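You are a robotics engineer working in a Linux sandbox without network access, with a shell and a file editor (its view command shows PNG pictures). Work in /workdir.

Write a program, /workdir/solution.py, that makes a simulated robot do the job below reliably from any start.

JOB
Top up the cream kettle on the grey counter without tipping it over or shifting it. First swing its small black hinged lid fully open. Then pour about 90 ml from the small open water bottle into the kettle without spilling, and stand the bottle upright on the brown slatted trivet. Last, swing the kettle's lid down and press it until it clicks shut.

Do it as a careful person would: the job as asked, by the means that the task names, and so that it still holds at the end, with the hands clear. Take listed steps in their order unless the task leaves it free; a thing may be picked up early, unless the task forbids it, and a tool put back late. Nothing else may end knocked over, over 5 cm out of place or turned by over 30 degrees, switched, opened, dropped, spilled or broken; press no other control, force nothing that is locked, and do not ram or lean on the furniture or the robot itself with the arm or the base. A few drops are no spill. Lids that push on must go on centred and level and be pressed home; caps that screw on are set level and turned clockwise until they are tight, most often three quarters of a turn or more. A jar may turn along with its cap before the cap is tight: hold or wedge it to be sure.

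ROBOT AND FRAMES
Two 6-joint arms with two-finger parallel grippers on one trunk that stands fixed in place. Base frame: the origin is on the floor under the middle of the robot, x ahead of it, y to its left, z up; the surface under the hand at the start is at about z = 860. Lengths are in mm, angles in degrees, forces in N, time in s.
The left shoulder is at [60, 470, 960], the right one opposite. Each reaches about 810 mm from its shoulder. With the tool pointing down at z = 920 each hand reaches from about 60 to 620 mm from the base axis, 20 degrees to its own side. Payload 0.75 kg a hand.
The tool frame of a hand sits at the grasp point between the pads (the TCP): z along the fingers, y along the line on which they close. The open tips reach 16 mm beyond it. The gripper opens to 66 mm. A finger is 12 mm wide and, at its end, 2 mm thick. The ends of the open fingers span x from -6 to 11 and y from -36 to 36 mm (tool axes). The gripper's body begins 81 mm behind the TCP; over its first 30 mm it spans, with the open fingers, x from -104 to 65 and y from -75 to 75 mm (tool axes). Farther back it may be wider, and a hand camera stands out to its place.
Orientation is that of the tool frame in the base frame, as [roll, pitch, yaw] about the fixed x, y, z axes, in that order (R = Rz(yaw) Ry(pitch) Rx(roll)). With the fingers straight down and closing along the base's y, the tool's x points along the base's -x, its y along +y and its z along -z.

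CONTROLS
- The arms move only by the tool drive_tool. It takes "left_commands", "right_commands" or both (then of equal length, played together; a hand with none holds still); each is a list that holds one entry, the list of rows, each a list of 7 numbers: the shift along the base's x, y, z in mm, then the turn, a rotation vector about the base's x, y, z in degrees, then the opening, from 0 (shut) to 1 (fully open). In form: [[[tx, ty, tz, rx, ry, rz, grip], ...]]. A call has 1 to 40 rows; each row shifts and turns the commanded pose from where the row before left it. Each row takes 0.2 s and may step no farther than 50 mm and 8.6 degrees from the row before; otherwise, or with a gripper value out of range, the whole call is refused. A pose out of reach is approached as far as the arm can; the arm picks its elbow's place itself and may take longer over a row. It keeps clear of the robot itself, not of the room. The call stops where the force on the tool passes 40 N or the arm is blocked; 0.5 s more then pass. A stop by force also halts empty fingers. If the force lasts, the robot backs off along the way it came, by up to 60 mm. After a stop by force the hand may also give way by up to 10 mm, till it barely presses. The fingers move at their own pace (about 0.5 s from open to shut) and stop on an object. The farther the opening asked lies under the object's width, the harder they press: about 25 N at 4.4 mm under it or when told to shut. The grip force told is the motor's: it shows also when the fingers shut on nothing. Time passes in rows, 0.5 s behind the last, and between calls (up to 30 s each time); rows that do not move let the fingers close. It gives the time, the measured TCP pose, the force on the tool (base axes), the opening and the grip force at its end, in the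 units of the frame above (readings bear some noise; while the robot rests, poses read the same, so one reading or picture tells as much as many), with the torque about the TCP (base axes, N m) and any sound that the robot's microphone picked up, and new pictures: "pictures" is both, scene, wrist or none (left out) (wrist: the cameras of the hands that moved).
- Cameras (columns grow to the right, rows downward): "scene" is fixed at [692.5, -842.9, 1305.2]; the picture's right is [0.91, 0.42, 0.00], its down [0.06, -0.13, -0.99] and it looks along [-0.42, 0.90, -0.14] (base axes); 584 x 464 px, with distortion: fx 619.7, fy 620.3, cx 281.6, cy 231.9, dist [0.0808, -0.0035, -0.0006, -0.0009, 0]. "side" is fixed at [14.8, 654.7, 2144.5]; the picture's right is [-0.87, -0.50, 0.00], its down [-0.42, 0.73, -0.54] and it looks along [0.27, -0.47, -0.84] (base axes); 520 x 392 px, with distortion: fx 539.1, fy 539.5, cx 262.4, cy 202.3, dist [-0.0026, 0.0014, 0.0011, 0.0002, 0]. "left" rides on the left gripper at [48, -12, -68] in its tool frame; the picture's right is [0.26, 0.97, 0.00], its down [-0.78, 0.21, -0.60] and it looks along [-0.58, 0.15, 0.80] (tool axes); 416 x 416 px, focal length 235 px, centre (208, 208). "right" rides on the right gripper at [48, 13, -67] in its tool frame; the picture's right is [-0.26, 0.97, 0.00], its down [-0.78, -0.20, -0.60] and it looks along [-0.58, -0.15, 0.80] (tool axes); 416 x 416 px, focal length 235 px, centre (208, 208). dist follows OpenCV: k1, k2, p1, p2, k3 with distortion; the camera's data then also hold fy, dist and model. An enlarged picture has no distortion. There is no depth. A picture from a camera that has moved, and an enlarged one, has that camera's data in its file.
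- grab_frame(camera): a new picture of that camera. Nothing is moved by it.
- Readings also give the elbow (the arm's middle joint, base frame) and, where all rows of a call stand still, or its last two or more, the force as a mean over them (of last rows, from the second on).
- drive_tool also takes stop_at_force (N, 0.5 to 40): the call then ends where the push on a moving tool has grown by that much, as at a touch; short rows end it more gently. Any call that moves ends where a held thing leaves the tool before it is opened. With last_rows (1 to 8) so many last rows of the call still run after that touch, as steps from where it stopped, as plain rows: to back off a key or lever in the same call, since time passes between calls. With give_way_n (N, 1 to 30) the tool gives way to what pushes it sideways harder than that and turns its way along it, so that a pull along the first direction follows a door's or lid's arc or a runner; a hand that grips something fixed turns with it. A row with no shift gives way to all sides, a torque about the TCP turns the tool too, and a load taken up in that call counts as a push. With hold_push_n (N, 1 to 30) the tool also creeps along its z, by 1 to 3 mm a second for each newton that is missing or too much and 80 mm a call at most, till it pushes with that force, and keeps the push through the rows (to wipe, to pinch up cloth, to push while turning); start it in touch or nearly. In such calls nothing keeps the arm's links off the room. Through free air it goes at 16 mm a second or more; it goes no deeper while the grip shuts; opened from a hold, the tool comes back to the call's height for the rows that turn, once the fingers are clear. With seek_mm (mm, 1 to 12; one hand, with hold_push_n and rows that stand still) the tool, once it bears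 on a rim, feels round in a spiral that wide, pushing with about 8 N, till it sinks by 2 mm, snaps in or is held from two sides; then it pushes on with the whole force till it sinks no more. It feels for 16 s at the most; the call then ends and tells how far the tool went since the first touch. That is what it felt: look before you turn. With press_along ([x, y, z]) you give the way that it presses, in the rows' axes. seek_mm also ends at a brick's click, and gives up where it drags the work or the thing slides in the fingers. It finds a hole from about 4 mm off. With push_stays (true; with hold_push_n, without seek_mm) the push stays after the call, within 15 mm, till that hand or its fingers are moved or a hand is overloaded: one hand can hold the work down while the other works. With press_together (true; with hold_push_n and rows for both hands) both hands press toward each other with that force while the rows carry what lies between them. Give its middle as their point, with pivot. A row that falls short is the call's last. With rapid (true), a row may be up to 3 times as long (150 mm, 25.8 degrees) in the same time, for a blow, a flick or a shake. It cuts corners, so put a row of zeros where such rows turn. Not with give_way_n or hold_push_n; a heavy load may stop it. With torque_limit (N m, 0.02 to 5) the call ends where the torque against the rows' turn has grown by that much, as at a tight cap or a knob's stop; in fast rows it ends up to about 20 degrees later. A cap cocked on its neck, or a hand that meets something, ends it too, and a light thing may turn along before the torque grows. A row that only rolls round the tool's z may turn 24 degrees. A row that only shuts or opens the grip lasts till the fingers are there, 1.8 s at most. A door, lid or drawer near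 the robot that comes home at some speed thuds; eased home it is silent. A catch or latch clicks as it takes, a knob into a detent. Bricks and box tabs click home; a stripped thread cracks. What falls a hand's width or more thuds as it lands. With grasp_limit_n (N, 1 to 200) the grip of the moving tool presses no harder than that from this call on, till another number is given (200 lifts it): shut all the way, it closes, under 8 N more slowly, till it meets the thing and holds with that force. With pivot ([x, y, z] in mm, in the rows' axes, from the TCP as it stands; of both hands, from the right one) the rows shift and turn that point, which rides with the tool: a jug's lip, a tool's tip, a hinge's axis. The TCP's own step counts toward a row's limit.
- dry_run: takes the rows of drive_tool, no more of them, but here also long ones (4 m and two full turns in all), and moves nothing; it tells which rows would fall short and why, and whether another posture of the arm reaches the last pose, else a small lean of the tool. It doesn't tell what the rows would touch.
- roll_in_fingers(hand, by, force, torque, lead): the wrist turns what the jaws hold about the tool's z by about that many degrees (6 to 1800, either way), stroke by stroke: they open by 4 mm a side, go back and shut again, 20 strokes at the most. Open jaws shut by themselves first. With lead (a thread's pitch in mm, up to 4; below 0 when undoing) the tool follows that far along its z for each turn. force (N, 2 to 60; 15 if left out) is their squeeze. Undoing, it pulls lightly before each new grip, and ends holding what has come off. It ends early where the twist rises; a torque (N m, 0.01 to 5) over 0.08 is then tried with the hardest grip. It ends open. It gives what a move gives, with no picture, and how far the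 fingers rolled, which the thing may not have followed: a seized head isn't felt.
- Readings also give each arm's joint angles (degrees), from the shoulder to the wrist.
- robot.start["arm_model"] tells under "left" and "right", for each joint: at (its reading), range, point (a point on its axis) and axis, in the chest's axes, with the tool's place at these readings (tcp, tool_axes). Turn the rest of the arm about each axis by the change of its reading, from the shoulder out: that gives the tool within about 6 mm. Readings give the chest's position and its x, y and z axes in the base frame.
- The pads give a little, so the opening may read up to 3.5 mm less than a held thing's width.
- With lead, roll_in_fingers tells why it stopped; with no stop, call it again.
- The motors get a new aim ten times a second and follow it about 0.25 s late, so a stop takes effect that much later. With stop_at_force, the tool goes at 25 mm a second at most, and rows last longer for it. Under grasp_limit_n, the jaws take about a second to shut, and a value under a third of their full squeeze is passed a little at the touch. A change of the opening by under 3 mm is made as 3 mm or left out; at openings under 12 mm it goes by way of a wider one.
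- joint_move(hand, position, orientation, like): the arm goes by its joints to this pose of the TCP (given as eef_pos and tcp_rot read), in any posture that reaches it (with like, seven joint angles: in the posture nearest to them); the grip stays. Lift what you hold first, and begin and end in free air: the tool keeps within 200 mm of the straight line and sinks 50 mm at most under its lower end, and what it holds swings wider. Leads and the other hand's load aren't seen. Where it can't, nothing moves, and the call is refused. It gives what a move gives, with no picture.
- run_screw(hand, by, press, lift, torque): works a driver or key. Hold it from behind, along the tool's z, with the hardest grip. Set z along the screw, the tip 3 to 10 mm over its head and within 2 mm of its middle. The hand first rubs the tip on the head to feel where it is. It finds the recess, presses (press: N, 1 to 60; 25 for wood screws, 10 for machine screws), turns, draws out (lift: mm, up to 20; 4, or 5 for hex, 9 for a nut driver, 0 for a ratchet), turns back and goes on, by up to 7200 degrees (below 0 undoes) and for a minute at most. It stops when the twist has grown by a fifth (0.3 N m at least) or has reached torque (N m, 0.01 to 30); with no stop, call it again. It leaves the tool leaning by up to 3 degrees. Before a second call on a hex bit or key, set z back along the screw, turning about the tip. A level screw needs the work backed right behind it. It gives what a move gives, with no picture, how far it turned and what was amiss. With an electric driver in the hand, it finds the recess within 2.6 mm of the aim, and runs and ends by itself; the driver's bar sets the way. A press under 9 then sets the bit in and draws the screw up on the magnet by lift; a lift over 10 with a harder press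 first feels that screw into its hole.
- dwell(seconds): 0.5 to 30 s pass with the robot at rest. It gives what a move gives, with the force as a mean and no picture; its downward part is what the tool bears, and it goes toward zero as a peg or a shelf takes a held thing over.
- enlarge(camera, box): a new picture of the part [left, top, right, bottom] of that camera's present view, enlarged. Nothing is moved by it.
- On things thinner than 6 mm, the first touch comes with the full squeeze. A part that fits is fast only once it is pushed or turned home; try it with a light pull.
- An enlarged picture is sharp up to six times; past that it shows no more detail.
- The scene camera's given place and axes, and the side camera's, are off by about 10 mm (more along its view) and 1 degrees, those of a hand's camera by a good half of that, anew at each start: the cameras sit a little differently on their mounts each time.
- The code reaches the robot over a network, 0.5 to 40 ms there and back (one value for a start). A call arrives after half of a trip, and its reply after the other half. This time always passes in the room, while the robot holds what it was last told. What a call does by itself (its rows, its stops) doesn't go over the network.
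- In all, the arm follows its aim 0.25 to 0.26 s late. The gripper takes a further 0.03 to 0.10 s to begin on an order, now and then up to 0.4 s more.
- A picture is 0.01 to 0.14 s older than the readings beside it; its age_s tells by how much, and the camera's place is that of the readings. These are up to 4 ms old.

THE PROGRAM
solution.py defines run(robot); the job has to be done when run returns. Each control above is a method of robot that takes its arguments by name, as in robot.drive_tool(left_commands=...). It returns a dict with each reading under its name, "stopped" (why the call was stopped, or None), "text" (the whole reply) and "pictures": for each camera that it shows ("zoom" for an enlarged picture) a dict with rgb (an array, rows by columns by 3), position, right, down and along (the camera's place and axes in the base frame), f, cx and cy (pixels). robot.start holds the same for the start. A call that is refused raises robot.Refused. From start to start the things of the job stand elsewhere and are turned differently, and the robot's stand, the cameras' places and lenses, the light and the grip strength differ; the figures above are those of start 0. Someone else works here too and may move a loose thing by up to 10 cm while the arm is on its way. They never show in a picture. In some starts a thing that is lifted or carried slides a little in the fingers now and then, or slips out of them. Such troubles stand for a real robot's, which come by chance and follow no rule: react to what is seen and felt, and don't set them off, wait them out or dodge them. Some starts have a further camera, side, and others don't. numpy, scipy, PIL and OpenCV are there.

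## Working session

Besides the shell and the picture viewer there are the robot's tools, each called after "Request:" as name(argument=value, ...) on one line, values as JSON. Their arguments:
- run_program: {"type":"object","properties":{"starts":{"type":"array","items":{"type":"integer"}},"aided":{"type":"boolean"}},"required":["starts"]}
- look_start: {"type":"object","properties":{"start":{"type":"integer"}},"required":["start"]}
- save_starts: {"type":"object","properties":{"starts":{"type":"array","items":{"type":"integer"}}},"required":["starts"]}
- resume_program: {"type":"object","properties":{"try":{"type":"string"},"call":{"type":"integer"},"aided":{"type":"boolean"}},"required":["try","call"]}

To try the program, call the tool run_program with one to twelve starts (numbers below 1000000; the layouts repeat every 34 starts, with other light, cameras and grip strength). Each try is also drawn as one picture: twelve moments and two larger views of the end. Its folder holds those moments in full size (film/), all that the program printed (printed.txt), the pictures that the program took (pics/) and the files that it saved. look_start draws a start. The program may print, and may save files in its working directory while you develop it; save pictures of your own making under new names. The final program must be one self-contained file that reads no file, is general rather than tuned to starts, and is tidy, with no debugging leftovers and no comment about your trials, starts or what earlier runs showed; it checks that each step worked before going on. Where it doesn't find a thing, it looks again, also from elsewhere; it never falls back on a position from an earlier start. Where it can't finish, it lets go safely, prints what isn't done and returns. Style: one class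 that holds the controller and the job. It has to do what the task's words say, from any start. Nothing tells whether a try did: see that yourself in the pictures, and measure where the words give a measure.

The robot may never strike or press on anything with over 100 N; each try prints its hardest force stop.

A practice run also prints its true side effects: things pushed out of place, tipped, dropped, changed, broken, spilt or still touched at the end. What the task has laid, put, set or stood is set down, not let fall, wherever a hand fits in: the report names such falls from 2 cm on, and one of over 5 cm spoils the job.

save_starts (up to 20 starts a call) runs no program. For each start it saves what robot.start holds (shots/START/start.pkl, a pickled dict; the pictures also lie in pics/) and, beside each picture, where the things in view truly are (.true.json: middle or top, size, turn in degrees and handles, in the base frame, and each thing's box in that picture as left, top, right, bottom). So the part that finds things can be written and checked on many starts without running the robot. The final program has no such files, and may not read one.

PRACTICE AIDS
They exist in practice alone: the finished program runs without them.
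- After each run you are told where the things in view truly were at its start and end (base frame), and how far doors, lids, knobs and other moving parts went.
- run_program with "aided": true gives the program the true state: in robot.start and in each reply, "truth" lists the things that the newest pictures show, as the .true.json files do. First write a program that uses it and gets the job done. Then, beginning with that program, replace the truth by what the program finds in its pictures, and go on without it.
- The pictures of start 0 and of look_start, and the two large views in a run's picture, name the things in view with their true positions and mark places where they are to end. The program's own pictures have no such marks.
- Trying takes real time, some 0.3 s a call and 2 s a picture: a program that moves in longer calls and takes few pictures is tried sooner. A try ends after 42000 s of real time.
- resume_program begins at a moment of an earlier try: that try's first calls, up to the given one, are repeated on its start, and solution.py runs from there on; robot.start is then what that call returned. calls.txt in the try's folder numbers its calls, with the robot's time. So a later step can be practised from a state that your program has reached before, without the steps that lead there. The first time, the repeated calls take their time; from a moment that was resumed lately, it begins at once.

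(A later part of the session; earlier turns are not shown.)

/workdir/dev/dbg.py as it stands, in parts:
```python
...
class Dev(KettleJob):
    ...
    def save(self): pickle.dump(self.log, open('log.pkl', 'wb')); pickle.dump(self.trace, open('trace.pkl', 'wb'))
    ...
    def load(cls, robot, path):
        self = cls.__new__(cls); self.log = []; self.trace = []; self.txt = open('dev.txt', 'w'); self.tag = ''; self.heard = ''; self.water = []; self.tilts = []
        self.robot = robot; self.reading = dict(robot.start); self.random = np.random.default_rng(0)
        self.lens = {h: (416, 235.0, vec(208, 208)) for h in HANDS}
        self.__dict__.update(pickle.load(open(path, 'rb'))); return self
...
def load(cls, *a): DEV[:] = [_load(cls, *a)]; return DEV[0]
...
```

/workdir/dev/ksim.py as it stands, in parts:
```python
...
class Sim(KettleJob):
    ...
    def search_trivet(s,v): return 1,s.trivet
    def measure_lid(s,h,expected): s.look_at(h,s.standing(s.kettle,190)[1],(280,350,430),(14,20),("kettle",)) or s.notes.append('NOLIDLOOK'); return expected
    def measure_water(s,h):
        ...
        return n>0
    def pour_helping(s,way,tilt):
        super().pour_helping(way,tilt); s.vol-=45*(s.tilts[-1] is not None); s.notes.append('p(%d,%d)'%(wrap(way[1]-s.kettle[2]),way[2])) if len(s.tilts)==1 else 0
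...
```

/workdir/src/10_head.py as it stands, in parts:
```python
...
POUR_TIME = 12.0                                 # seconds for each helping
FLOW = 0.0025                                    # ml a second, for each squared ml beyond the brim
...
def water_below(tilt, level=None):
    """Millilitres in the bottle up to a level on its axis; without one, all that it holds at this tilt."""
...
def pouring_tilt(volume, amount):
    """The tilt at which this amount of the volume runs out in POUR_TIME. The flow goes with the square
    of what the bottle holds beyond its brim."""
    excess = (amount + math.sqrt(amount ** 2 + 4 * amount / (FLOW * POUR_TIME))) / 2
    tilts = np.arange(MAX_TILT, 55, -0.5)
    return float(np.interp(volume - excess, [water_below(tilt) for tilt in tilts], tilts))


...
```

Request:
run_program(starts=[216,225,226,228,229,230,231,232,233,235])

```text
start 216: the program ran to its end; ended at 405 s after 307 calls; force stops 0; side effects: none; picture: runs/028_start216/film.png
truly, at the start (base frame, mm): kettle lid middle [489.0, -36.0, 1059.0], turned to -0.0 degrees (shut 0.0, open 82.0); small water bottle middle [540.0, 410.0, 964.0], turned -135.0 degrees; kettle middle [461.0, -42.0, 958.0], turned -167.0 degrees; metal trivet middle [318.0, 401.0, 864.0], turned 176.0 degrees; wide glazed door handle middle [445.0, -718.0, 994.0], turned to -0.0 degrees (shut 0.0, open 35.0); coffee pot middle [539.0, -522.0, 918.0], turned -110.0 degrees; coffee cup middle [576.0, -360.0, 888.0], turned -110.0 degrees; bottle cap middle [600.0, 530.0, 867.0], turned 0.0 degrees; right hot plate heat dial middle [653.0, -415.0, 903.0], turned to 210.0 degrees (shut 210.0, open 0.0); paper cup middle [410.0, 800.0, 890.0], turned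 0.0 degrees
truly, at the end (base frame, mm): kettle lid middle [492.0, -39.0, 1059.0], turned to -0.0 degrees (shut 0.0, open 82.0); small water bottle middle [310.0, 408.0, 972.0], turned -117.0 degrees; kettle middle [465.0, -44.0, 958.0], turned -168.0 degrees; metal trivet middle [318.0, 401.0, 864.0], turned 177.0 degrees; wide glazed door handle middle [445.0, -718.0, 994.0], turned to -0.0 degrees (shut 0.0, open 35.0); coffee pot middle [539.0, -522.0, 918.0], turned -110.0 degrees; coffee cup middle [576.0, -360.0, 888.0], turned -110.0 degrees; bottle cap middle [600.0, 530.0, 867.0], turned 0.0 degrees; right hot plate heat dial middle [653.0, -415.0, 903.0], turned to 210.0 degrees (shut 210.0, open 0.0); paper cup middle [410.0, 800.0, 890.0], turned 0.0 degrees
truly, parts that move: kettle lid turns from 0 (shut) to 82 (open) degrees: -0 at the start, -0 to 82 on the way, -0 at the end; wide glazed door handle turns from 0 (shut) to 35 (open) degrees: -0 at the start, -0 to -0 on the way, -0 at the end; right hot plate heat dial turns from 210 (shut) to 0 (open) degrees: 210 at the start, 210 to 210 on the way, 210 at the end; kettle switch turns from 0 (shut) to 14 (open) degrees: -0 at the start, -0 to -0 on the way, 0 at the end; left hot plate heat dial turns from 210 (shut) to 0 (open) degrees: 210 at the start, 210 to 210 on the way, 210 at the end; counter top drawer slides from 0 (shut) to 384 (open) mm: 0 at the start, 0 to 0 on the way, 0 at the end; washing machine program dial turns from 0 (shut) to 315 (open) degrees: -0 at the start, -0 to -0 on the way, -0 at the end; wide glazed door turns from 0 (shut) to 66 (open) degrees: 57.2 at the start, 57.2 to 57.2 on the way, 57.2 at the end
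Done: about 89 ml poured, bottle on the trivet, lid shut.

start 225: the program ran to its end; ended at 396 s after 290 calls; force stops 0; side effects: none; picture: runs/028_start225/film.png
truly, at the start (base frame, mm): kettle lid middle [596.0, -302.0, 1059.0], turned to -0.0 degrees (shut 0.0, open 82.0); small water bottle middle [444.0, -29.0, 964.0], turned -112.0 degrees; kettle middle [568.0, -306.0, 958.0], turned -170.0 degrees; metal trivet middle [380.0, 147.0, 864.0], turned 98.0 degrees; paper cup middle [460.0, 450.0, 890.0], turned 0.0 degrees; bottle cap middle [600.0, 585.0, 1159.0], turned -10.0 degrees; plastic beaker middle [600.0, 585.0, 1145.0], turned 5.0 degrees; tall water bottle middle [600.0, 585.0, 1006.0], turned -10.0 degrees; washing machine power button middle [359.0, 472.0, 760.0], slid to -0.0 (shut 0.0, open 2.0); bottle cap middle [635.0, 700.0, 1174.0], turned -40.0 degrees; washing machine start button middle [359.0, 367.0, 760.0], slid to -0.0 (shut 0.0, open 2.0); washing machine program dial middle [351.0, 627.0, 776.0], turned to -0.0 degrees (shut 0.0, open 315.0); kettle switch middle [528.0, -215.0, 882.0], turned to -0.0 degrees (shut 0.0, open 14.0); grey-capped bottle middle [635.0, 700.0, 1014.0], turned -40.0 degrees
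truly, at the end (base frame, mm): kettle lid middle [595.0, -300.0, 1059.0], turned to -0.0 degrees (shut 0.0, open 82.0); small water bottle middle [374.0, 150.0, 972.0], turned -85.0 degrees; kettle middle [567.0, -305.0, 958.0], turned -170.0 degrees; metal trivet middle [380.0, 147.0, 864.0], turned 98.0 degrees; paper cup middle [460.0, 450.0, 890.0], turned 0.0 degrees; bottle cap middle [600.0, 585.0, 1159.0], turned -10.0 degrees; plastic beaker middle [600.0, 585.0, 1145.0], turned 5.0 degrees; tall water bottle middle [600.0, 585.0, 1006.0], turned -10.0 degrees; bottle cap middle [635.0, 700.0, 1174.0], turned -40.0 degrees; washing machine power button middle [359.0, 472.0, 760.0], slid to -0.0 (shut 0.0, open 2.0); washing machine program dial middle [351.0, 627.0, 776.0], turned to -0.0 degrees (shut 0.0, open 315.0); grey-capped bottle middle [635.0, 700.0, 1014.0], turned -40.0 degrees; kettle switch middle [527.0, -214.0, 882.0], turned to 0.0 degrees (shut 0.0, open 14.0)
truly, parts that move: kettle lid turns from 0 (shut) to 82 (open) degrees: -0 at the start, -0 to 82 on the way, -0 at the end; washing machine power button slides from 0 (shut) to 2 (open) mm: -0 at the start, -0 to -0 on the way, -0 at the end; washing machine start button slides from 0 (shut) to 2 (open) mm: -0 at the start, -0 to -0 on the way, -0 at the end; washing machine program dial turns from 0 (shut) to 315 (open) degrees: -0 at the start, -0 to -0 on the way, -0 at the end; kettle switch turns from 0 (shut) to 14 (open) degrees: -0 at the start, -0 to -0 on the way, 0 at the end; left hot plate heat dial turns from 210 (shut) to 0 (open) degrees: 210 at the start, 210 to 210 on the way, 210 at the end; pale wall cupboard door turns from 0 (shut) to 100 (open) degrees: 0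 at the start, 0 to 0 on the way, 0 at the end
Done: about 89 ml poured, bottle on the trivet, lid shut.

start 226: the program ran to its end; ended at 384 s after 289 calls; force stops 0; side effects: none; picture: runs/028_start226/film.png
truly, at the start (base frame, mm): kettle lid middle [435.0, -45.0, 1059.0], turned to -0.0 degrees (shut 0.0, open 82.0); small water bottle middle [364.0, 156.0, 964.0], turned 170.0 degrees; kettle middle [435.0, -73.0, 958.0], turned -89.0 degrees; metal trivet middle [308.0, 282.0, 864.0], turned 178.0 degrees; paper cup middle [360.0, 650.0, 890.0], turned 0.0 degrees; coffee cup middle [526.0, -510.0, 888.0], turned -110.0 degrees; coffee pot middle [489.0, -672.0, 918.0], turned -110.0 degrees; bottle cap middle [500.0, 785.0, 1159.0], turned -10.0 degrees; plastic beaker middle [500.0, 785.0, 1145.0], turned 5.0 degrees; bottle cap middle [550.0, 380.0, 867.0], turned 0.0 degrees; right hot plate heat dial middle [603.0, -565.0, 903.0], turned to 210.0 degrees (shut 210.0, open 0.0); tall water bottle middle [500.0, 785.0, 1006.0], turned -10.0 degrees; left hot plate heat dial middle [603.0, -335.0, 903.0], turned to 210.0 degrees (shut 210.0, open 0.0); wide glazed door handle middle [395.0, -868.0, 994.0], turned to -0.0 degrees (shut 0.0, open 35.0)
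truly, at the end (base frame, mm): kettle lid middle [431.0, -44.0, 1059.0], turned to -0.0 degrees (shut 0.0, open 82.0); small water bottle middle [305.0, 283.0, 972.0], turned 159.0 degrees; kettle middle [432.0, -72.0, 958.0], turned -87.0 degrees; metal trivet middle [308.0, 282.0, 864.0], turned 178.0 degrees; paper cup middle [360.0, 650.0, 890.0], turned 0.0 degrees; coffee cup middle [526.0, -510.0, 888.0], turned -110.0 degrees; coffee pot middle [489.0, -672.0, 918.0], turned -110.0 degrees; bottle cap middle [500.0, 785.0, 1159.0], turned -10.0 degrees; plastic beaker middle [500.0, 785.0, 1145.0], turned 5.0 degrees; bottle cap middle [550.0, 380.0, 867.0], turned 0.0 degrees; right hot plate heat dial middle [603.0, -565.0, 903.0], turned to 210.0 degrees (shut 210.0, open 0.0); tall water bottle middle [500.0, 785.0, 1006.0], turned -10.0 degrees; left hot plate heat dial middle [603.0, -335.0, 903.0], turned to 210.0 degrees (shut 210.0, open 0.0); wide glazed door handle middle [395.0, -868.0, 994.0], turned to -0.0 degrees (shut 0.0, open 35.0)
truly, parts that move: kettle lid turns from 0 (shut) to 82 (open) degrees: -0 at the start, -0 to 82 on the way, -0 at the end; right hot plate heat dial turns from 210 (shut) to 0 (open) degrees: 210 at the start, 210 to 210 on the way, 210 at the end; left hot plate heat dial turns from 210 (shut) to 0 (open) degrees: 210 at the start, 210 to 210 on the way, 210 at the end; wide glazed door handle turns from 0 (shut) to 35 (open) degrees: -0 at the start, -0 to -0 on the way, -0 at the end; kettle switch turns from 0 (shut) to 14 (open) degrees: -0 at the start, -0 to -0 on the way, 0 at the end; near wall cupboard door turns from 0 (shut) to 100 (open) degrees: 0 at the start, 0 to 0 on the way, 0 at the end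; counter top drawer slides from 0 (shut) to 384 (open) mm: 0 at the start, 0 to 0 on the way, 0 at the end; washing machine program dial turns from 0 (shut) to 315 (open) degrees: -0 at the start, -0 to -0 on the way, -0 at the end
Done: about 87 ml poured, bottle on the trivet, lid shut.

start 228: the program ran to its end; ended at 413 s after 310 calls; force stops 0; side effects: none; picture: runs/028_start228/film.png
truly, at the start (base frame, mm): kettle lid middle [414.0, -56.0, 1059.0], turned to -0.0 degrees (shut 0.0, open 82.0); small water bottle middle [533.0, 347.0, 964.0], turned 150.0 degrees; kettle middle [419.0, -84.0, 958.0], turned -79.0 degrees; metal trivet middle [322.0, 457.0, 864.0], turned -73.0 degrees; paper cup middle [410.0, 700.0, 890.0], turned 0.0 degrees; coffee pot middle [539.0, -622.0, 918.0], turned -110.0 degrees; coffee cup middle [576.0, -460.0, 888.0], turned -110.0 degrees; wide glazed door handle middle [445.0, -818.0, 994.0], turned to -0.0 degrees (shut 0.0, open 35.0); bottle cap middle [600.0, 430.0, 867.0], turned 0.0 degrees; washing machine start button middle [309.0, 617.0, 760.0], slid to -0.0 (shut 0.0, open 2.0); right hot plate heat dial middle [653.0, -515.0, 903.0], turned to 210.0 degrees (shut 210.0, open 0.0); bottle cap middle [550.0, 835.0, 1159.0], turned -10.0 degrees; plastic beaker middle [550.0, 835.0, 1145.0], turned 5.0 degrees; kettle switch middle [329.0, -126.0, 882.0], turned to -0.0 degrees (shut 0.0, open 14.0)
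truly, at the end (base frame, mm): kettle lid middle [414.0, -56.0, 1059.0], turned to -0.0 degrees (shut 0.0, open 82.0); small water bottle middle [321.0, 455.0, 972.0], turned 110.0 degrees; kettle middle [418.0, -83.0, 958.0], turned -79.0 degrees; metal trivet middle [322.0, 457.0, 864.0], turned -72.0 degrees; paper cup middle [410.0, 700.0, 890.0], turned 0.0 degrees; coffee pot middle [539.0, -622.0, 918.0], turned -110.0 degrees; coffee cup middle [576.0, -460.0, 888.0], turned -110.0 degrees; wide glazed door handle middle [445.0, -818.0, 994.0], turned to -0.0 degrees (shut 0.0, open 35.0); bottle cap middle [600.0, 430.0, 867.0], turned 0.0 degrees; right hot plate heat dial middle [653.0, -515.0, 903.0], turned to 210.0 degrees (shut 210.0, open 0.0); bottle cap middle [550.0, 835.0, 1159.0], turned -10.0 degrees; plastic beaker middle [550.0, 835.0, 1145.0], turned 5.0 degrees; kettle switch middle [328.0, -126.0, 882.0], turned to 0.0 degrees (shut 0.0, open 14.0)
truly, parts that move: kettle lid turns from 0 (shut) to 82 (open) degrees: -0 at the start, -0 to 82 on the way, -0 at the end; wide glazed door handle turns from 0 (shut) to 35 (open) degrees: -0 at the start, -0 to -0 on the way, -0 at the end; washing machine start button slides from 0 (shut) to 2 (open) mm: -0 at the start, -0 to -0 on the way, -0 at the end; right hot plate heat dial turns from 210 (shut) to 0 (open) degrees: 210 at the start, 210 to 210 on the way, 210 at the end; kettle switch turns from 0 (shut) to 14 (open) degrees: -0 at the start, -0 to -0 on the way, 0 at the end; left hot plate heat dial turns from 210 (shut) to 0 (open) degrees: 210 at the start, 210 to 210 on the way, 210 at the end; near wall cupboard door turns from 0 (shut) to 100 (open) degrees: 0 at the start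, 0 to 0 on the way, 0 at the end; counter top drawer slides from 0 (shut) to 384 (open) mm: 0 at the start, 0 to 0 on the way, 0 at the end
Done: about 89 ml poured, bottle on the trivet, lid shut.

start 229: the program ran to its end; ended at 374 s after 279 calls; force stops 0; side effects: none; picture: runs/028_start229/film.png
truly, at the start (base frame, mm): kettle lid middle [570.0, -239.0, 1059.0], turned to -0.0 degrees (shut 0.0, open 82.0); small water bottle middle [390.0, -43.0, 964.0], turned 118.0 degrees; kettle middle [574.0, -211.0, 958.0], turned 83.0 degrees; metal trivet middle [477.0, 123.0, 864.0], turned -180.0 degrees; bottle cap middle [550.0, 585.0, 1159.0], turned -10.0 degrees; plastic beaker middle [550.0, 585.0, 1145.0], turned 5.0 degrees; paper cup middle [410.0, 450.0, 890.0], turned 0.0 degrees; tall water bottle middle [550.0, 585.0, 1006.0], turned -10.0 degrees; bottle cap middle [585.0, 700.0, 1174.0], turned -40.0 degrees; washing machine power button middle [309.0, 472.0, 760.0], slid to -0.0 (shut 0.0, open 2.0); grey-capped bottle middle [585.0, 700.0, 1014.0], turned -40.0 degrees; washing machine start button middle [309.0, 367.0, 760.0], slid to -0.0 (shut 0.0, open 2.0); washing machine program dial middle [301.0, 627.0, 776.0], turned to -0.0 degrees (shut 0.0, open 315.0); bottle cap middle [560.0, 810.0, 1134.0], turned -30.0 degrees; left hot plate heat dial middle [653.0, -535.0, 903.0], turned to 210.0 degrees (shut 210.0, open 0.0)
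truly, at the end (base frame, mm): kettle lid middle [569.0, -240.0, 1059.0], turned to -0.0 degrees (shut 0.0, open 82.0); small water bottle middle [472.0, 133.0, 972.0], turned 126.0 degrees; kettle middle [575.0, -212.0, 958.0], turned 81.0 degrees; metal trivet middle [477.0, 123.0, 864.0], turned -180.0 degrees; bottle cap middle [550.0, 585.0, 1159.0], turned -10.0 degrees; plastic beaker middle [550.0, 585.0, 1145.0], turned 5.0 degrees; paper cup middle [410.0, 450.0, 890.0], turned 0.0 degrees; tall water bottle middle [550.0, 585.0, 1006.0], turned -10.0 degrees; bottle cap middle [585.0, 700.0, 1174.0], turned -40.0 degrees; grey-capped bottle middle [585.0, 700.0, 1014.0], turned -40.0 degrees; bottle cap middle [560.0, 810.0, 1134.0], turned -30.0 degrees; left hot plate heat dial middle [653.0, -535.0, 903.0], turned to 210.0 degrees (shut 210.0, open 0.0)
truly, parts that move: kettle lid turns from 0 (shut) to 82 (open) degrees: -0 at the start, -0 to 81.8 on the way, -0 at the end; washing machine power button slides from 0 (shut) to 2 (open) mm: -0 at the start, -0 to -0 on the way, -0 at the end; washing machine start button slides from 0 (shut) to 2 (open) mm: -0 at the start, -0 to -0 on the way, -0 at the end; washing machine program dial turns from 0 (shut) to 315 (open) degrees: -0 at the start, -0 to -0 on the way, -0 at the end; left hot plate heat dial turns from 210 (shut) to 0 (open) degrees: 210 at the start, 210 to 210 on the way, 210 at the end; kettle switch turns from 0 (shut) to 14 (open) degrees: -0 at the start, -0 to -0 on the way, 0 at the end; right hot plate heat dial turns from 210 (shut) to 0 (open) degrees: 210 at the start, 210 to 210 on the way, 210 at the end; counter top drawer slides from 0 (shut) to 384 (open) mm: 0 at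 the start, 0 to 0 on the way, 0 at the end
Done: about 94 ml poured, bottle on the trivet, lid shut.

start 230: the program ran to its end; ended at 431 s after 319 calls; force stops 0; side effects: none; picture: runs/028_start230/film.png
truly, at the start (base frame, mm): kettle lid middle [506.0, -46.0, 1059.0], turned to -0.0 degrees (shut 0.0, open 82.0); small water bottle middle [569.0, 129.0, 964.0], turned 166.0 degrees; kettle middle [488.0, -67.0, 958.0], turned -129.0 degrees; metal trivet middle [357.0, 280.0, 864.0], turned 66.0 degrees; paper cup middle [360.0, 550.0, 890.0], turned 0.0 degrees; bottle cap middle [500.0, 685.0, 1159.0], turned -10.0 degrees; plastic beaker middle [500.0, 685.0, 1145.0], turned 5.0 degrees; tall water bottle middle [500.0, 685.0, 1006.0], turned -10.0 degrees; coffee cup middle [526.0, -610.0, 888.0], turned -110.0 degrees; left hot plate heat dial middle [603.0, -435.0, 903.0], turned to 210.0 degrees (shut 210.0, open 0.0); bottle cap middle [535.0, 800.0, 1174.0], turned -40.0 degrees; coffee pot middle [489.0, -772.0, 918.0], turned -110.0 degrees; bottle cap middle [550.0, 280.0, 867.0], turned 0.0 degrees; grey-capped bottle middle [535.0, 800.0, 1014.0], turned -40.0 degrees; right hot plate heat dial middle [603.0, -665.0, 903.0], turned to 210.0 degrees (shut 210.0, open 0.0)
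truly, at the end (base frame, mm): kettle lid middle [506.0, -46.0, 1059.0], turned to -0.0 degrees (shut 0.0, open 82.0); small water bottle middle [352.0, 278.0, 972.0], turned -168.0 degrees; kettle middle [488.0, -68.0, 958.0], turned -129.0 degrees; metal trivet middle [357.0, 280.0, 864.0], turned 66.0 degrees; paper cup middle [360.0, 550.0, 890.0], turned 0.0 degrees; bottle cap middle [500.0, 685.0, 1159.0], turned -10.0 degrees; plastic beaker middle [500.0, 685.0, 1145.0], turned 5.0 degrees; tall water bottle middle [500.0, 685.0, 1006.0], turned -10.0 degrees; coffee cup middle [526.0, -610.0, 888.0], turned -110.0 degrees; left hot plate heat dial middle [603.0, -435.0, 903.0], turned to 210.0 degrees (shut 210.0, open 0.0); bottle cap middle [535.0, 800.0, 1174.0], turned -40.0 degrees; washing machine power button middle [259.0, 572.0, 760.0], slid to -0.0 (shut 0.0, open 2.0); coffee pot middle [489.0, -772.0, 918.0], turned -110.0 degrees; bottle cap middle [550.0, 280.0, 867.0], turned 0.0 degrees; grey-capped bottle middle [535.0, 800.0, 1014.0], turned -40.0 degrees; right hot plate heat dial middle [603.0, -665.0, 903.0], turned to 210.0 degrees (shut 210.0, open 0.0)
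truly, parts that move: kettle lid turns from 0 (shut) to 82 (open) degrees: -0 at the start, -0 to 82 on the way, -0 at the end; left hot plate heat dial turns from 210 (shut) to 0 (open) degrees: 210 at the start, 210 to 210 on the way, 210 at the end; right hot plate heat dial turns from 210 (shut) to 0 (open) degrees: 210 at the start, 210 to 210 on the way, 210 at the end; kettle switch turns from 0 (shut) to 14 (open) degrees: -0 at the start, -0 to -0 on the way, 0 at the end; near wall cupboard door turns from 0 (shut) to 100 (open) degrees: 0 at the start, 0 to 0 on the way, 0 at the end; pale wall cupboard door turns from 0 (shut) to 100 (open) degrees: 0 at the start, 0 to 0 on the way, 0 at the end; washing machine power button slides from 0 (shut) to 2 (open) mm: -0 at the start, -0 to -0 on the way, -0 at the end
Done: about 87 ml poured, bottle on the trivet, lid shut.

start 231: the program ran to its end; ended at 518 s after 379 calls; force stops 0; side effects: none; picture: runs/028_start231/film.png
truly, at the start (base frame, mm): kettle lid middle [626.0, -188.0, 1059.0], turned to -0.0 degrees (shut 0.0, open 82.0); small water bottle middle [636.0, 136.0, 964.0], turned 121.0 degrees; kettle middle [599.0, -179.0, 958.0], turned 163.0 degrees; metal trivet middle [433.0, 257.0, 864.0], turned -22.0 degrees; paper cup middle [460.0, 500.0, 890.0], turned 0.0 degrees; bottle cap middle [600.0, 635.0, 1159.0], turned -10.0 degrees; plastic beaker middle [600.0, 635.0, 1145.0], turned 5.0 degrees; tall water bottle middle [600.0, 635.0, 1006.0], turned -10.0 degrees; washing machine power button middle [359.0, 522.0, 760.0], slid to -0.0 (shut 0.0, open 2.0); washing machine start button middle [359.0, 417.0, 760.0], slid to -0.0 (shut 0.0,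 open 2.0); bottle cap middle [635.0, 750.0, 1174.0], turned -40.0 degrees; washing machine program dial middle [351.0, 677.0, 776.0], turned to -0.0 degrees (shut 0.0, open 315.0)
truly, at the end (base frame, mm): kettle lid middle [627.0, -189.0, 1059.0], turned to -0.0 degrees (shut 0.0, open 82.0); small water bottle middle [430.0, 247.0, 972.0], turned 120.0 degrees; kettle middle [600.0, -181.0, 958.0], turned 164.0 degrees; metal trivet middle [433.0, 257.0, 864.0], turned -22.0 degrees; paper cup middle [460.0, 500.0, 890.0], turned 0.0 degrees; bottle cap middle [600.0, 635.0, 1159.0], turned -10.0 degrees; plastic beaker middle [600.0, 635.0, 1145.0], turned 5.0 degrees; tall water bottle middle [600.0, 635.0, 1006.0], turned -10.0 degrees; washing machine power button middle [359.0, 522.0, 760.0], slid to -0.0 (shut 0.0, open 2.0); washing machine start button middle [359.0, 417.0, 760.0], slid to -0.0 (shut 0.0, open 2.0); bottle cap middle [635.0, 750.0, 1174.0], turned -40.0 degrees; washing machine program dial middle [351.0, 677.0, 776.0], turned to -0.0 degrees (shut 0.0, open 315.0)
truly, parts that move: kettle lid turns from 0 (shut) to 82 (open) degrees: -0 at the start, -0 to 82 on the way, -0 at the end; washing machine power button slides from 0 (shut) to 2 (open) mm: -0 at the start, -0 to -0 on the way, -0 at the end; washing machine start button slides from 0 (shut) to 2 (open) mm: -0 at the start, -0 to -0 on the way, -0 at the end; washing machine program dial turns from 0 (shut) to 315 (open) degrees: -0 at the start, -0 to -0 on the way, -0 at the end; kettle switch turns from 0 (shut) to 14 (open) degrees: -0 at the start, -0 to -0 on the way, 0 at the end; left hot plate heat dial turns from 210 (shut) to 0 (open) degrees: 210 at the start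, 210 to 210 on the way, 210 at the end; near wall cupboard door turns from 0 (shut) to 100 (open) degrees: 0 at the start, 0 to 0 on the way, 0 at the end; pale wall cupboard door turns from 0 (shut) to 100 (open) degrees: 0 at the start, 0 to 0 on the way, 0 at the end
Done: about 97 ml poured, bottle on the trivet, lid shut.

start 232: the program ran to its end; ended at 381 s after 278 calls; force stops 0; side effects: none; picture: runs/028_start232/film.png
truly, at the start (base frame, mm): kettle lid middle [482.0, -5.0, 1059.0], turned to -0.0 degrees (shut 0.0, open 82.0); small water bottle middle [506.0, 326.0, 964.0], turned -104.0 degrees; kettle middle [476.0, -33.0, 958.0], turned -101.0 degrees; metal trivet middle [341.0, 450.0, 864.0], turned 41.0 degrees; coffee pot middle [489.0, -572.0, 918.0], turned -110.0 degrees; wide glazed door handle middle [395.0, -768.0, 994.0], turned to -0.0 degrees (shut 0.0, open 35.0); coffee cup middle [526.0, -410.0, 888.0], turned -110.0 degrees; bottle cap middle [550.0, 480.0, 867.0], turned 0.0 degrees; paper cup middle [360.0, 750.0, 890.0], turned 0.0 degrees; right hot plate heat dial middle [603.0, -465.0, 903.0], turned to 210.0 degrees (shut 210.0, open 0.0)
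truly, at the end (base frame, mm): kettle lid middle [481.0, -4.0, 1059.0], turned to -0.0 degrees (shut 0.0, open 82.0); small water bottle middle [337.0, 440.0, 972.0], turned -152.0 degrees; kettle middle [475.0, -31.0, 958.0], turned -101.0 degrees; metal trivet middle [341.0, 450.0, 864.0], turned 41.0 degrees; coffee pot middle [489.0, -572.0, 918.0], turned -110.0 degrees; wide glazed door handle middle [395.0, -768.0, 994.0], turned to -0.0 degrees (shut 0.0, open 35.0); coffee cup middle [526.0, -410.0, 888.0], turned -110.0 degrees; bottle cap middle [550.0, 480.0, 867.0], turned 0.0 degrees; right hot plate heat dial middle [603.0, -465.0, 903.0], turned to 210.0 degrees (shut 210.0, open 0.0); paper cup middle [360.0, 750.0, 890.0], turned 0.0 degrees
truly, parts that move: kettle lid turns from 0 (shut) to 82 (open) degrees: -0 at the start, -0 to 82 on the way, -0 at the end; wide glazed door handle turns from 0 (shut) to 35 (open) degrees: -0 at the start, -0 to -0 on the way, -0 at the end; right hot plate heat dial turns from 210 (shut) to 0 (open) degrees: 210 at the start, 210 to 210 on the way, 210 at the end; kettle switch turns from 0 (shut) to 14 (open) degrees: -0 at the start, -0 to -0 on the way, 0 at the end; left hot plate heat dial turns from 210 (shut) to 0 (open) degrees: 210 at the start, 210 to 210 on the way, 210 at the end; near wall cupboard door turns from 0 (shut) to 100 (open) degrees: 0 at the start, 0 to 0 on the way, 0 at the end; counter top drawer slides from 0 (shut) to 384 (open) mm: 0 at the start, 0 to 0 on the way, 0 at the end; washing machine program dial turns from 0 (shut) to 315 (open) degrees: -0 at the start, -0 to -0 on the way, -0 at the end
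Done: about 90 ml poured, bottle on the trivet, lid shut.

start 233: the program ran to its end; ended at 436 s after 320 calls; force stops 0; side effects: none; picture: runs/028_start233/film.png
truly, at the start (base frame, mm): kettle lid middle [635.0, -216.0, 1059.0], turned to -0.0 degrees (shut 0.0, open 82.0); small water bottle middle [437.0, -5.0, 964.0], turned -21.0 degrees; kettle middle [630.0, -188.0, 958.0], turned 101.0 degrees; metal trivet middle [403.0, 193.0, 864.0], turned 73.0 degrees; paper cup middle [460.0, 450.0, 890.0], turned 0.0 degrees; bottle cap middle [600.0, 585.0, 1159.0], turned -10.0 degrees; plastic beaker middle [600.0, 585.0, 1145.0], turned 5.0 degrees; tall water bottle middle [600.0, 585.0, 1006.0], turned -10.0 degrees; washing machine power button middle [359.0, 472.0, 760.0], slid to -0.0 (shut 0.0, open 2.0); bottle cap middle [635.0, 700.0, 1174.0], turned -40.0 degrees; washing machine start button middle [359.0, 367.0, 760.0], slid to -0.0 (shut 0.0, open 2.0); washing machine program dial middle [351.0, 627.0, 776.0], turned to -0.0 degrees (shut 0.0, open 315.0); grey-capped bottle middle [635.0, 700.0, 1014.0], turned -40.0 degrees
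truly, at the end (base frame, mm): kettle lid middle [633.0, -218.0, 1059.0], turned to -0.0 degrees (shut 0.0, open 82.0); small water bottle middle [404.0, 185.0, 972.0], turned 2.0 degrees; kettle middle [630.0, -190.0, 958.0], turned 99.0 degrees; metal trivet middle [403.0, 193.0, 864.0], turned 73.0 degrees; paper cup middle [460.0, 450.0, 890.0], turned 0.0 degrees; bottle cap middle [600.0, 585.0, 1159.0], turned -10.0 degrees; plastic beaker middle [600.0, 585.0, 1145.0], turned 5.0 degrees; tall water bottle middle [600.0, 585.0, 1006.0], turned -10.0 degrees; bottle cap middle [635.0, 700.0, 1174.0], turned -40.0 degrees; washing machine start button middle [359.0, 367.0, 760.0], slid to -0.0 (shut 0.0, open 2.0); washing machine program dial middle [351.0, 627.0, 776.0], turned to -0.0 degrees (shut 0.0, open 315.0); grey-capped bottle middle [635.0, 700.0, 1014.0], turned -40.0 degrees
truly, parts that move: kettle lid turns from 0 (shut) to 82 (open) degrees: -0 at the start, -0 to 82 on the way, -0 at the end; washing machine power button slides from 0 (shut) to 2 (open) mm: -0 at the start, -0 to -0 on the way, -0 at the end; washing machine start button slides from 0 (shut) to 2 (open) mm: -0 at the start, -0 to -0 on the way, -0 at the end; washing machine program dial turns from 0 (shut) to 315 (open) degrees: -0 at the start, -0 to -0 on the way, -0 at the end; kettle switch turns from 0 (shut) to 14 (open) degrees: -0 at the start, -0 to -0 on the way, 0 at the end; left hot plate heat dial turns from 210 (shut) to 0 (open) degrees: 210 at the start, 210 to 210 on the way, 210 at the end; near wall cupboard door turns from 0 (shut) to 100 (open) degrees: 0 at the start, 0 to 0 on the way, 0 at the end; pale wall cupboard door turns from 0 (shut) to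 100 (open) degrees: 0 at the start, 0 to 0 on the way, 0 at the end
Done: about 86 ml poured, bottle on the trivet, lid shut.

start 235: the program ran to its end; ended at 378 s after 282 calls; force stops 0; side effects: none; picture: runs/028_start235/film.png
truly, at the start (base frame, mm): kettle lid middle [373.0, -196.0, 1059.0], turned to -0.0 degrees (shut 0.0, open 82.0); small water bottle middle [475.0, 46.0, 964.0], turned -94.0 degrees; kettle middle [356.0, -174.0, 958.0], turned 129.0 degrees; metal trivet middle [371.0, 292.0, 864.0], turned -53.0 degrees; paper cup middle [360.0, 550.0, 890.0], turned 0.0 degrees; bottle cap middle [500.0, 685.0, 1159.0], turned -10.0 degrees; plastic beaker middle [500.0, 685.0, 1145.0], turned 5.0 degrees; tall water bottle middle [500.0, 685.0, 1006.0], turned -10.0 degrees; coffee cup middle [526.0, -610.0, 888.0], turned -110.0 degrees; left hot plate heat dial middle [603.0, -435.0, 903.0], turned to 210.0 degrees (shut 210.0, open 0.0); washing machine start button middle [259.0, 467.0, 760.0], slid to -0.0 (shut 0.0, open 2.0); bottle cap middle [535.0, 800.0, 1174.0], turned -40.0 degrees; coffee pot middle [489.0, -772.0, 918.0], turned -110.0 degrees; bottle cap middle [550.0, 280.0, 867.0], turned 0.0 degrees; grey-capped bottle middle [535.0, 800.0, 1014.0], turned -40.0 degrees; right hot plate heat dial middle [603.0, -665.0, 903.0], turned to 210.0 degrees (shut 210.0, open 0.0)
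truly, at the end (base frame, mm): kettle lid middle [374.0, -198.0, 1059.0], turned to -0.0 degrees (shut 0.0, open 82.0); small water bottle middle [374.0, 289.0, 972.0], turned -54.0 degrees; kettle middle [357.0, -176.0, 958.0], turned 128.0 degrees; metal trivet middle [371.0, 292.0, 864.0], turned -53.0 degrees; paper cup middle [360.0, 550.0, 890.0], turned 0.0 degrees; bottle cap middle [500.0, 685.0, 1159.0], turned -10.0 degrees; plastic beaker middle [500.0, 685.0, 1145.0], turned 5.0 degrees; tall water bottle middle [500.0, 685.0, 1006.0], turned -10.0 degrees; coffee cup middle [526.0, -610.0, 888.0], turned -110.0 degrees; left hot plate heat dial middle [603.0, -435.0, 903.0], turned to 210.0 degrees (shut 210.0, open 0.0); bottle cap middle [535.0, 800.0, 1174.0], turned -40.0 degrees; washing machine power button middle [259.0, 572.0, 760.0], slid to -0.0 (shut 0.0, open 2.0); bottle cap middle [550.0, 280.0, 867.0], turned 0.0 degrees; coffee pot middle [489.0, -772.0, 918.0], turned -110.0 degrees; grey-capped bottle middle [535.0, 800.0, 1014.0], turned -40.0 degrees
truly, parts that move: kettle lid turns from 0 (shut) to 82 (open) degrees: -0 at the start, -0 to 82 on the way, -0 at the end; left hot plate heat dial turns from 210 (shut) to 0 (open) degrees: 210 at the start, 210 to 210 on the way, 210 at the end; washing machine start button slides from 0 (shut) to 2 (open) mm: -0 at the start, -0 to -0 on the way, -0 at the end; right hot plate heat dial turns from 210 (shut) to 0 (open) degrees: 210 at the start, 210 to 210 on the way, 210 at the end; kettle switch turns from 0 (shut) to 14 (open) degrees: -0 at the start, -0 to -0 on the way, 0 at the end; near wall cupboard door turns from 0 (shut) to 100 (open) degrees: 0 at the start, 0 to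 0 on the way, 0 at the end; pale wall cupboard door turns from 0 (shut) to 100 (open) degrees: 0 at the start, 0 to 0 on the way, 0 at the end; counter top drawer slides from 0 (shut) to 384 (open) mm: 0 at the start, 0 to 0 on the way, 0 at the end
Done: about 90 ml poured, bottle on the trivet, lid shut.
```

```bash
cd /workdir; for s in 216 225 226 228 229 230 231 232 233 235; do echo == $s; grep -h "pour_helping\|measure_water\|SLID\|FAILED\|MOVED\|STOP\|NONE\|hook_lid\|measure_lid" runs/028_start$s/dev.txt | sed 's/F \[.*//; s/measure_/m_/; s/ [0-9]*m\]/]/; s/^\[[0-9]* [0-9]*\] //; s/pour_helping/P/; s/m_water True/W/' | cut -c1-70 | tr '\n' ';'; echo; done; grep -h SLOW runs/028_*/dev.txt | sed 's/.*wall//' | sort -n | tail -3
```

```text
== 216
 rec l b q0.83/113 mis 0 pre  [530.8 413.    0. ] MOVED;m_lid 2.55 ;m_lid 81.00 ;W [150.7] ;P 92.43 92.37 az 40 side 90;W [150.7  99.2] ;P 94.61 94.51 az 40 side 90;W [150.7  99.2  61.9] ;m_lid -0.50 ;
== 225
 rec l b q0.87/120 mis 1 pre  [441.3 -27.    0. ] MOVED;m_lid 2.50 ;m_lid 81.00 ;W [162.5] ;P 91.79 92.19 az 89 side 90;W [162.5  99.6] ;P 93.48 93.50 az 90 side 90;W [162.5  99.6  73.7] ;m_lid -1.00 ;
== 226
 rec l b q0.87/123 mis 0 pre  [360.6 158.    0. ] MOVED;m_lid 2.75 ;m_lid 82.00 ;W [157.4] ;P 92.06 92.07 az -30 side 90;W [157.4 102.5] ;P 93.97 93.91 az -30 side 90;W [157.4 102.5  70.5] ;m_lid 0.00 ;
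== 228
 rec l b q0.77/106 mis 1 pre  [530.  347.9   0. ] MOVED;m_lid 4.00 ;m_lid 82.07 ;W [133.7] ;P 93.42 93.75 az -39 side 90;W [133.7  78.9] ;P 96.27 96.16 az -40 side 90;W [133.7  78.9  44.6] ;m_lid -0.75 ;
== 229
 rec l b q0.77/108 mis 1 pre  [386.7 -44.5   0. ] MOVED;m_lid 2.24 ;m_lid 81.29 ;W [142.4] ;P 92.91 92.88 az -89 side 100;W [142.4  95.8] ;P 95.66 96.04 az -89 side 100;W [142.4  95.8  48.1] ;m_lid -1.25 ;
== 230
 rec l b q0.85/121 mis 1 pre  [560.7 132.7   0. ] MOVED;m_lid 2.25 ;m_lid 80.00 ;W [157.5] ;P 92.06 92.32 az 19 side 90;W [157.5 100.7] ;P 94.09 93.95 az 20 side 90;check_hold SLID to 103.00 ;W [157.5 100.7  75.4] ;P 94.03 93.93 az 20 side 90;W [157.5 100.7  75.4  70. ] ;check_hold SLID to 110.00 ;check_hold SLID to 116.00 ;m_lid 0.50 ;
== 231
 rec l b q0.86/122 mis 1 pre  [627.3 130.1   0. ] MOVED;m_lid 2.50 ;m_lid 82.00 ;W [133.7] ;P 93.42 93.58 az -79 side -90;look_at FAILED;W [133.7  79.1] ;P 96.11 96.32 az -80 side -90;look_at FAILED;W [133.7  79.1  36.7] ;m_lid -0.75 ;
== 232
 rec l b q0.75/102 mis 2 pre  [508.8 328.2   0. ] MOVED;m_lid 2.25 ;m_lid 81.00 ;W [143.2] ;P 92.86 92.90 az -10 side 90;W [143.2  84.1] ;P 94.72 94.81 az -10 side 90;W [143.2  84.1  53.2] ;m_lid 0.00 ;
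== 233
 rec l b q0.77/107 mis 1 pre  [436.6  -1.3   0. ] MOVED;m_lid 2.37 ;m_lid 84.00 ;W [145.4] ;P 92.74 92.76 az -19 side -90;look_at FAILED;W [145.4  90.6] ;P 94.87 94.79 az -19 side -90;look_at FAILED;W [145.4  90.6  59. ] ;m_lid -0.70 ;
== 235
 rec l b q0.89/124 mis 1 pre  [485.8  47.6   0. ] MOVED;m_lid 1.91 ;m_lid 81.00 ;W [134.8] ;P 93.36 93.60 az 90 side 90;W [134.8  82. ] ;P 96.24 96.20 az 90 side 90;W [134.8  82.   44.6] ;m_lid 0.25 ;
 214 sim 1.5 tilt 94
 217 sim 1.5 tilt 92
 234 sim 7.8 tilt 0
```

```bash
cd /workdir; cat > /tmp/pa.py <<'E'
import re,glob,numpy as np
exec(open('src/10_head.py').read())
rows=[]
for d in sorted(glob.glob('runs/02[5-9]_*')+glob.glob('runs/03*')):
    try: txt=open(d+'/dev.txt').read()
    except: continue
    P=[(float(a),float(b)) for a,b in re.findall(r'pour_helping ([\d.]+) ([\d.]+) az',txt)]
    W=re.findall(r'measure_water True \[([^\]]*)\]',txt)
    if not W or not P: continue
    W=[float(x) for x in W[-1].split()]
    if len(W)!=len(P)+1: continue
    errs=[P[i][1]-pouring_tilt(W[i],max(W[i]-W[i+1],0)) for i in range(len(P))]
    def amount(v,t):
        e=max(v-water_below(t),1e-3); return e-1/(1/e+FLOW*POUR_TIME)
    s=''
    for i in range(1,len(P)):
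        aim=amount(W[i],P[i][0]-errs[i-1]); pred=amount(W[i],P[i][1]-errs[i-1]); got=W[i]-W[i+1]
        s+=' | aim %.1f pred %.1f got %.1f'%(aim,pred,got); rows.append((i,aim,pred,got,errs[i]-errs[i-1],W[i]))
    print(d[5:],'%.0f'%(W[0]-W[-1]),np.round(errs,2),s)
r=np.array(rows)
for i in (1,2):
    x=r[r[:,0]==i]; print(i,len(x),'got-aim',(x[:,3]-x[:,1]).mean().round(1),(x[:,3]-x[:,1]).std().round(1),'got-pred',(x[:,3]-x[:,2]).mean().round(1),(x[:,3]-x[:,2]).std().round(1))
E
python3 /tmp/pa.py | cut -c1-130
```

```text
025_start36 93 [-0.4   0.33  0.15]  | aim 27.0 pred 27.4 got 20.7 | aim 6.8 pred 8.6 got 9.9
025_start39 87 [-0.4 -0.1]  | aim 33.0 pred 34.7 got 31.1
025_start42 94 [ 0.16 -0.16]  | aim 33.0 pred 35.6 got 37.9
025_start45 92 [0.65 0.32]  | aim 49.0 pred 48.6 got 53.1
025_start47 93 [-0.08 -0.64]  | aim 34.7 pred 34.2 got 38.3
025_start52 87 [-0.03  0.03]  | aim 37.8 pred 36.4 got 35.5
025_start54 85 [-0.28 -0.06]  | aim 32.9 pred 31.8 got 29.1
025_start57 86 [0.37 0.51]  | aim 40.6 pred 39.7 got 37.8
025_start64 88 [-0.22 -0.26]  | aim 35.2 pred 33.5 got 34.0
026_start105 94 [-0.51 -0.5 ]  | aim 32.9 pred 38.3 got 38.1
026_start108 92 [-0.29 -0.35]  | aim 34.5 pred 36.9 got 37.7
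026_start109 88 [-1.01 -0.16  0.28]  | aim 23.6 pred 22.8 got 14.9 | aim 9.1 pred 10.3 got 6.9
026_start112 86 [-0.25 -0.08]  | aim 32.2 pred 30.9 got 29.4
026_start116 89 [-0.06 -0.21]  | aim 40.0 pred 39.4 got 40.4
026_start117 93 [1.4  0.97]  | aim 61.8 pred 61.8 got 67.0
026_start118 86 [-0.3  -0.02]  | aim 34.3 pred 33.8 got 31.8
027_start106 87 [-0.68 -0.44]  | aim 25.4 pred 25.2 got 23.3
027_start109 94 [-0.99  0.95  0.24]  | aim 26.0 pred 27.5 got 9.1 | aim 17.3 pred 16.2 got 21.5
027_start121 88 [-0.34  0.15  0.44]  | aim 36.1 pred 36.6 got 30.2 | aim 6.7 pred 7.2 got 4.5
027_start137 91 [-0.49 -0.77]  | aim 28.8 pred 28.3 got 30.7
027_start145 90 [-0.6  -0.75]  | aim 28.0 pred 27.8 got 28.7
027_start153 95 [-0.75 -0.08 -0.56]  | aim 29.4 pred 28.1 got 20.6 | aim 9.2 pred 10.3 got 14.5
028_start216 89 [-0.19 -0.28]  | aim 37.4 pred 36.2 got 37.3
028_start225 89 [-0.41 -0.35]  | aim 26.4 pred 26.7 got 25.9
028_start226 87 [-0.32 -0.22]  | aim 34.1 pred 33.3 got 32.0
028_start228 89 [-0.04 -0.17]  | aim 34.2 pred 33.4 got 34.3
028_start229 94 [ 0.16 -0.1 ]  | aim 42.1 pred 45.6 got 47.7
028_start230 88 [-0.18  0.22  0.36]  | aim 32.3 pred 30.5 got 25.3 | aim 7.7 pred 6.8 got 5.4
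028_start231 97 [-0.19 -1.37]  | aim 34.4 pred 35.8 got 42.4
028_start232 90 [-0.58 -0.59]  | aim 30.0 pred 30.9 got 30.9
028_start233 86 [-0.31 -0.15]  | aim 34.3 pred 33.4 got 31.6
028_start235 90 [ 0.02 -0.19]  | aim 36.2 pred 35.9 got 37.4
1 32 got-aim -1.0 5.0 got-pred -1.2 4.7
2 6 got-aim 1.0 3.3 got-pred 0.6 3.3
```

```bash
cd /workdir; grep -h "level view\|measure_water\|pour_helping\|slide view\|pick\|put\|plan_leg" runs/028_start231/dev.txt | cut -c1-110; cat > /tmp/wv.py <<'E'
import pickle,sys,numpy as np,cv2
from PIL import Image
L=pickle.load(open(f'/workdir/runs/{sys.argv[1]}/log.pkl','rb'))
V=[e for e in L if e['tag']=='measure_water']
ims=[]
for e in V:
    im=np.array(e['pic']['rgb']).astype(np.uint8); h,w=im.shape[:2]
    im=cv2.resize(im[int(.35*h):,int(.2*w):int(.8*w)],(300,325),interpolation=cv2.INTER_CUBIC).copy()
    cv2.putText(im,'%d'%e['n'],(3,14),0,.5,(255,255,0),1); ims.append(im)
while len(ims)%4: ims.append(ims[0]*0)
Image.fromarray(np.vstack([np.hstack(ims[i:i+4]) for i in range(0,len(ims),4)])).save('/tmp/wv.png')
E
python3 /tmp/wv.py 028_start231
```

```text
[123 172 8m]   level view 47.00 (0.90) 
[125 174 8m]   level view 47.00 (1.05) 
[128 177 8m]   level view 47.00 (0.98) -> 47.00
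[128 177 8m] measure_water True [133.7] 
[128 177 8m] plan_leg 1 0 [484.  60. 860.]
[149 203 10m] pick True ('left', 8) F [1.2, -1.7, -11.4] T [-0.09, -0.41, 0.15] op 53.2 gf 16.3
[167 226 11m] put [486.   59.2   0. ]
[174 233 12m] plan_leg 3 1 [483.4  60.9 860. ]
[195 261 13m] pick True ('right', 0) F [0.3, -2.7, -11.6] T [0.27, -0.31, 0.04] op 54.0 gf 16.0
[221 306 29m] pour_helping 93.42 93.58 az -79 side -90
[224 308 29m]   level view 27.75 (0.85) 
[226 309 29m]   level view 27.75 (0.91) 
[230 315 30m]   level view 28.00 (0.88) -> 27.83
[230 315 30m] measure_water True [133.7  79.1] 
[254 354 43m] pour_helping 96.11 96.32 az -80 side -90
[260 361 43m]   level view 12.50 (0.92) 
[266 370 44m]   level view 14.00 (1.00) 
[268 371 44m]   level view 13.50 (0.98) -> 13.38
[268 371 44m] measure_water True [133.7  79.1  36.7] 
[297 413 46m] put [484.4  62.3   0. ]
[305 423 47m] plan_leg 1 0 None
[323 447 49m] pick True ('left', 8) F [1.2, 0.3, -12.0] T [-0.25, -0.35, -0.1] op 53.4 gf 16.0
[349 477 52m] put [433.1 239.7   0. ]
```

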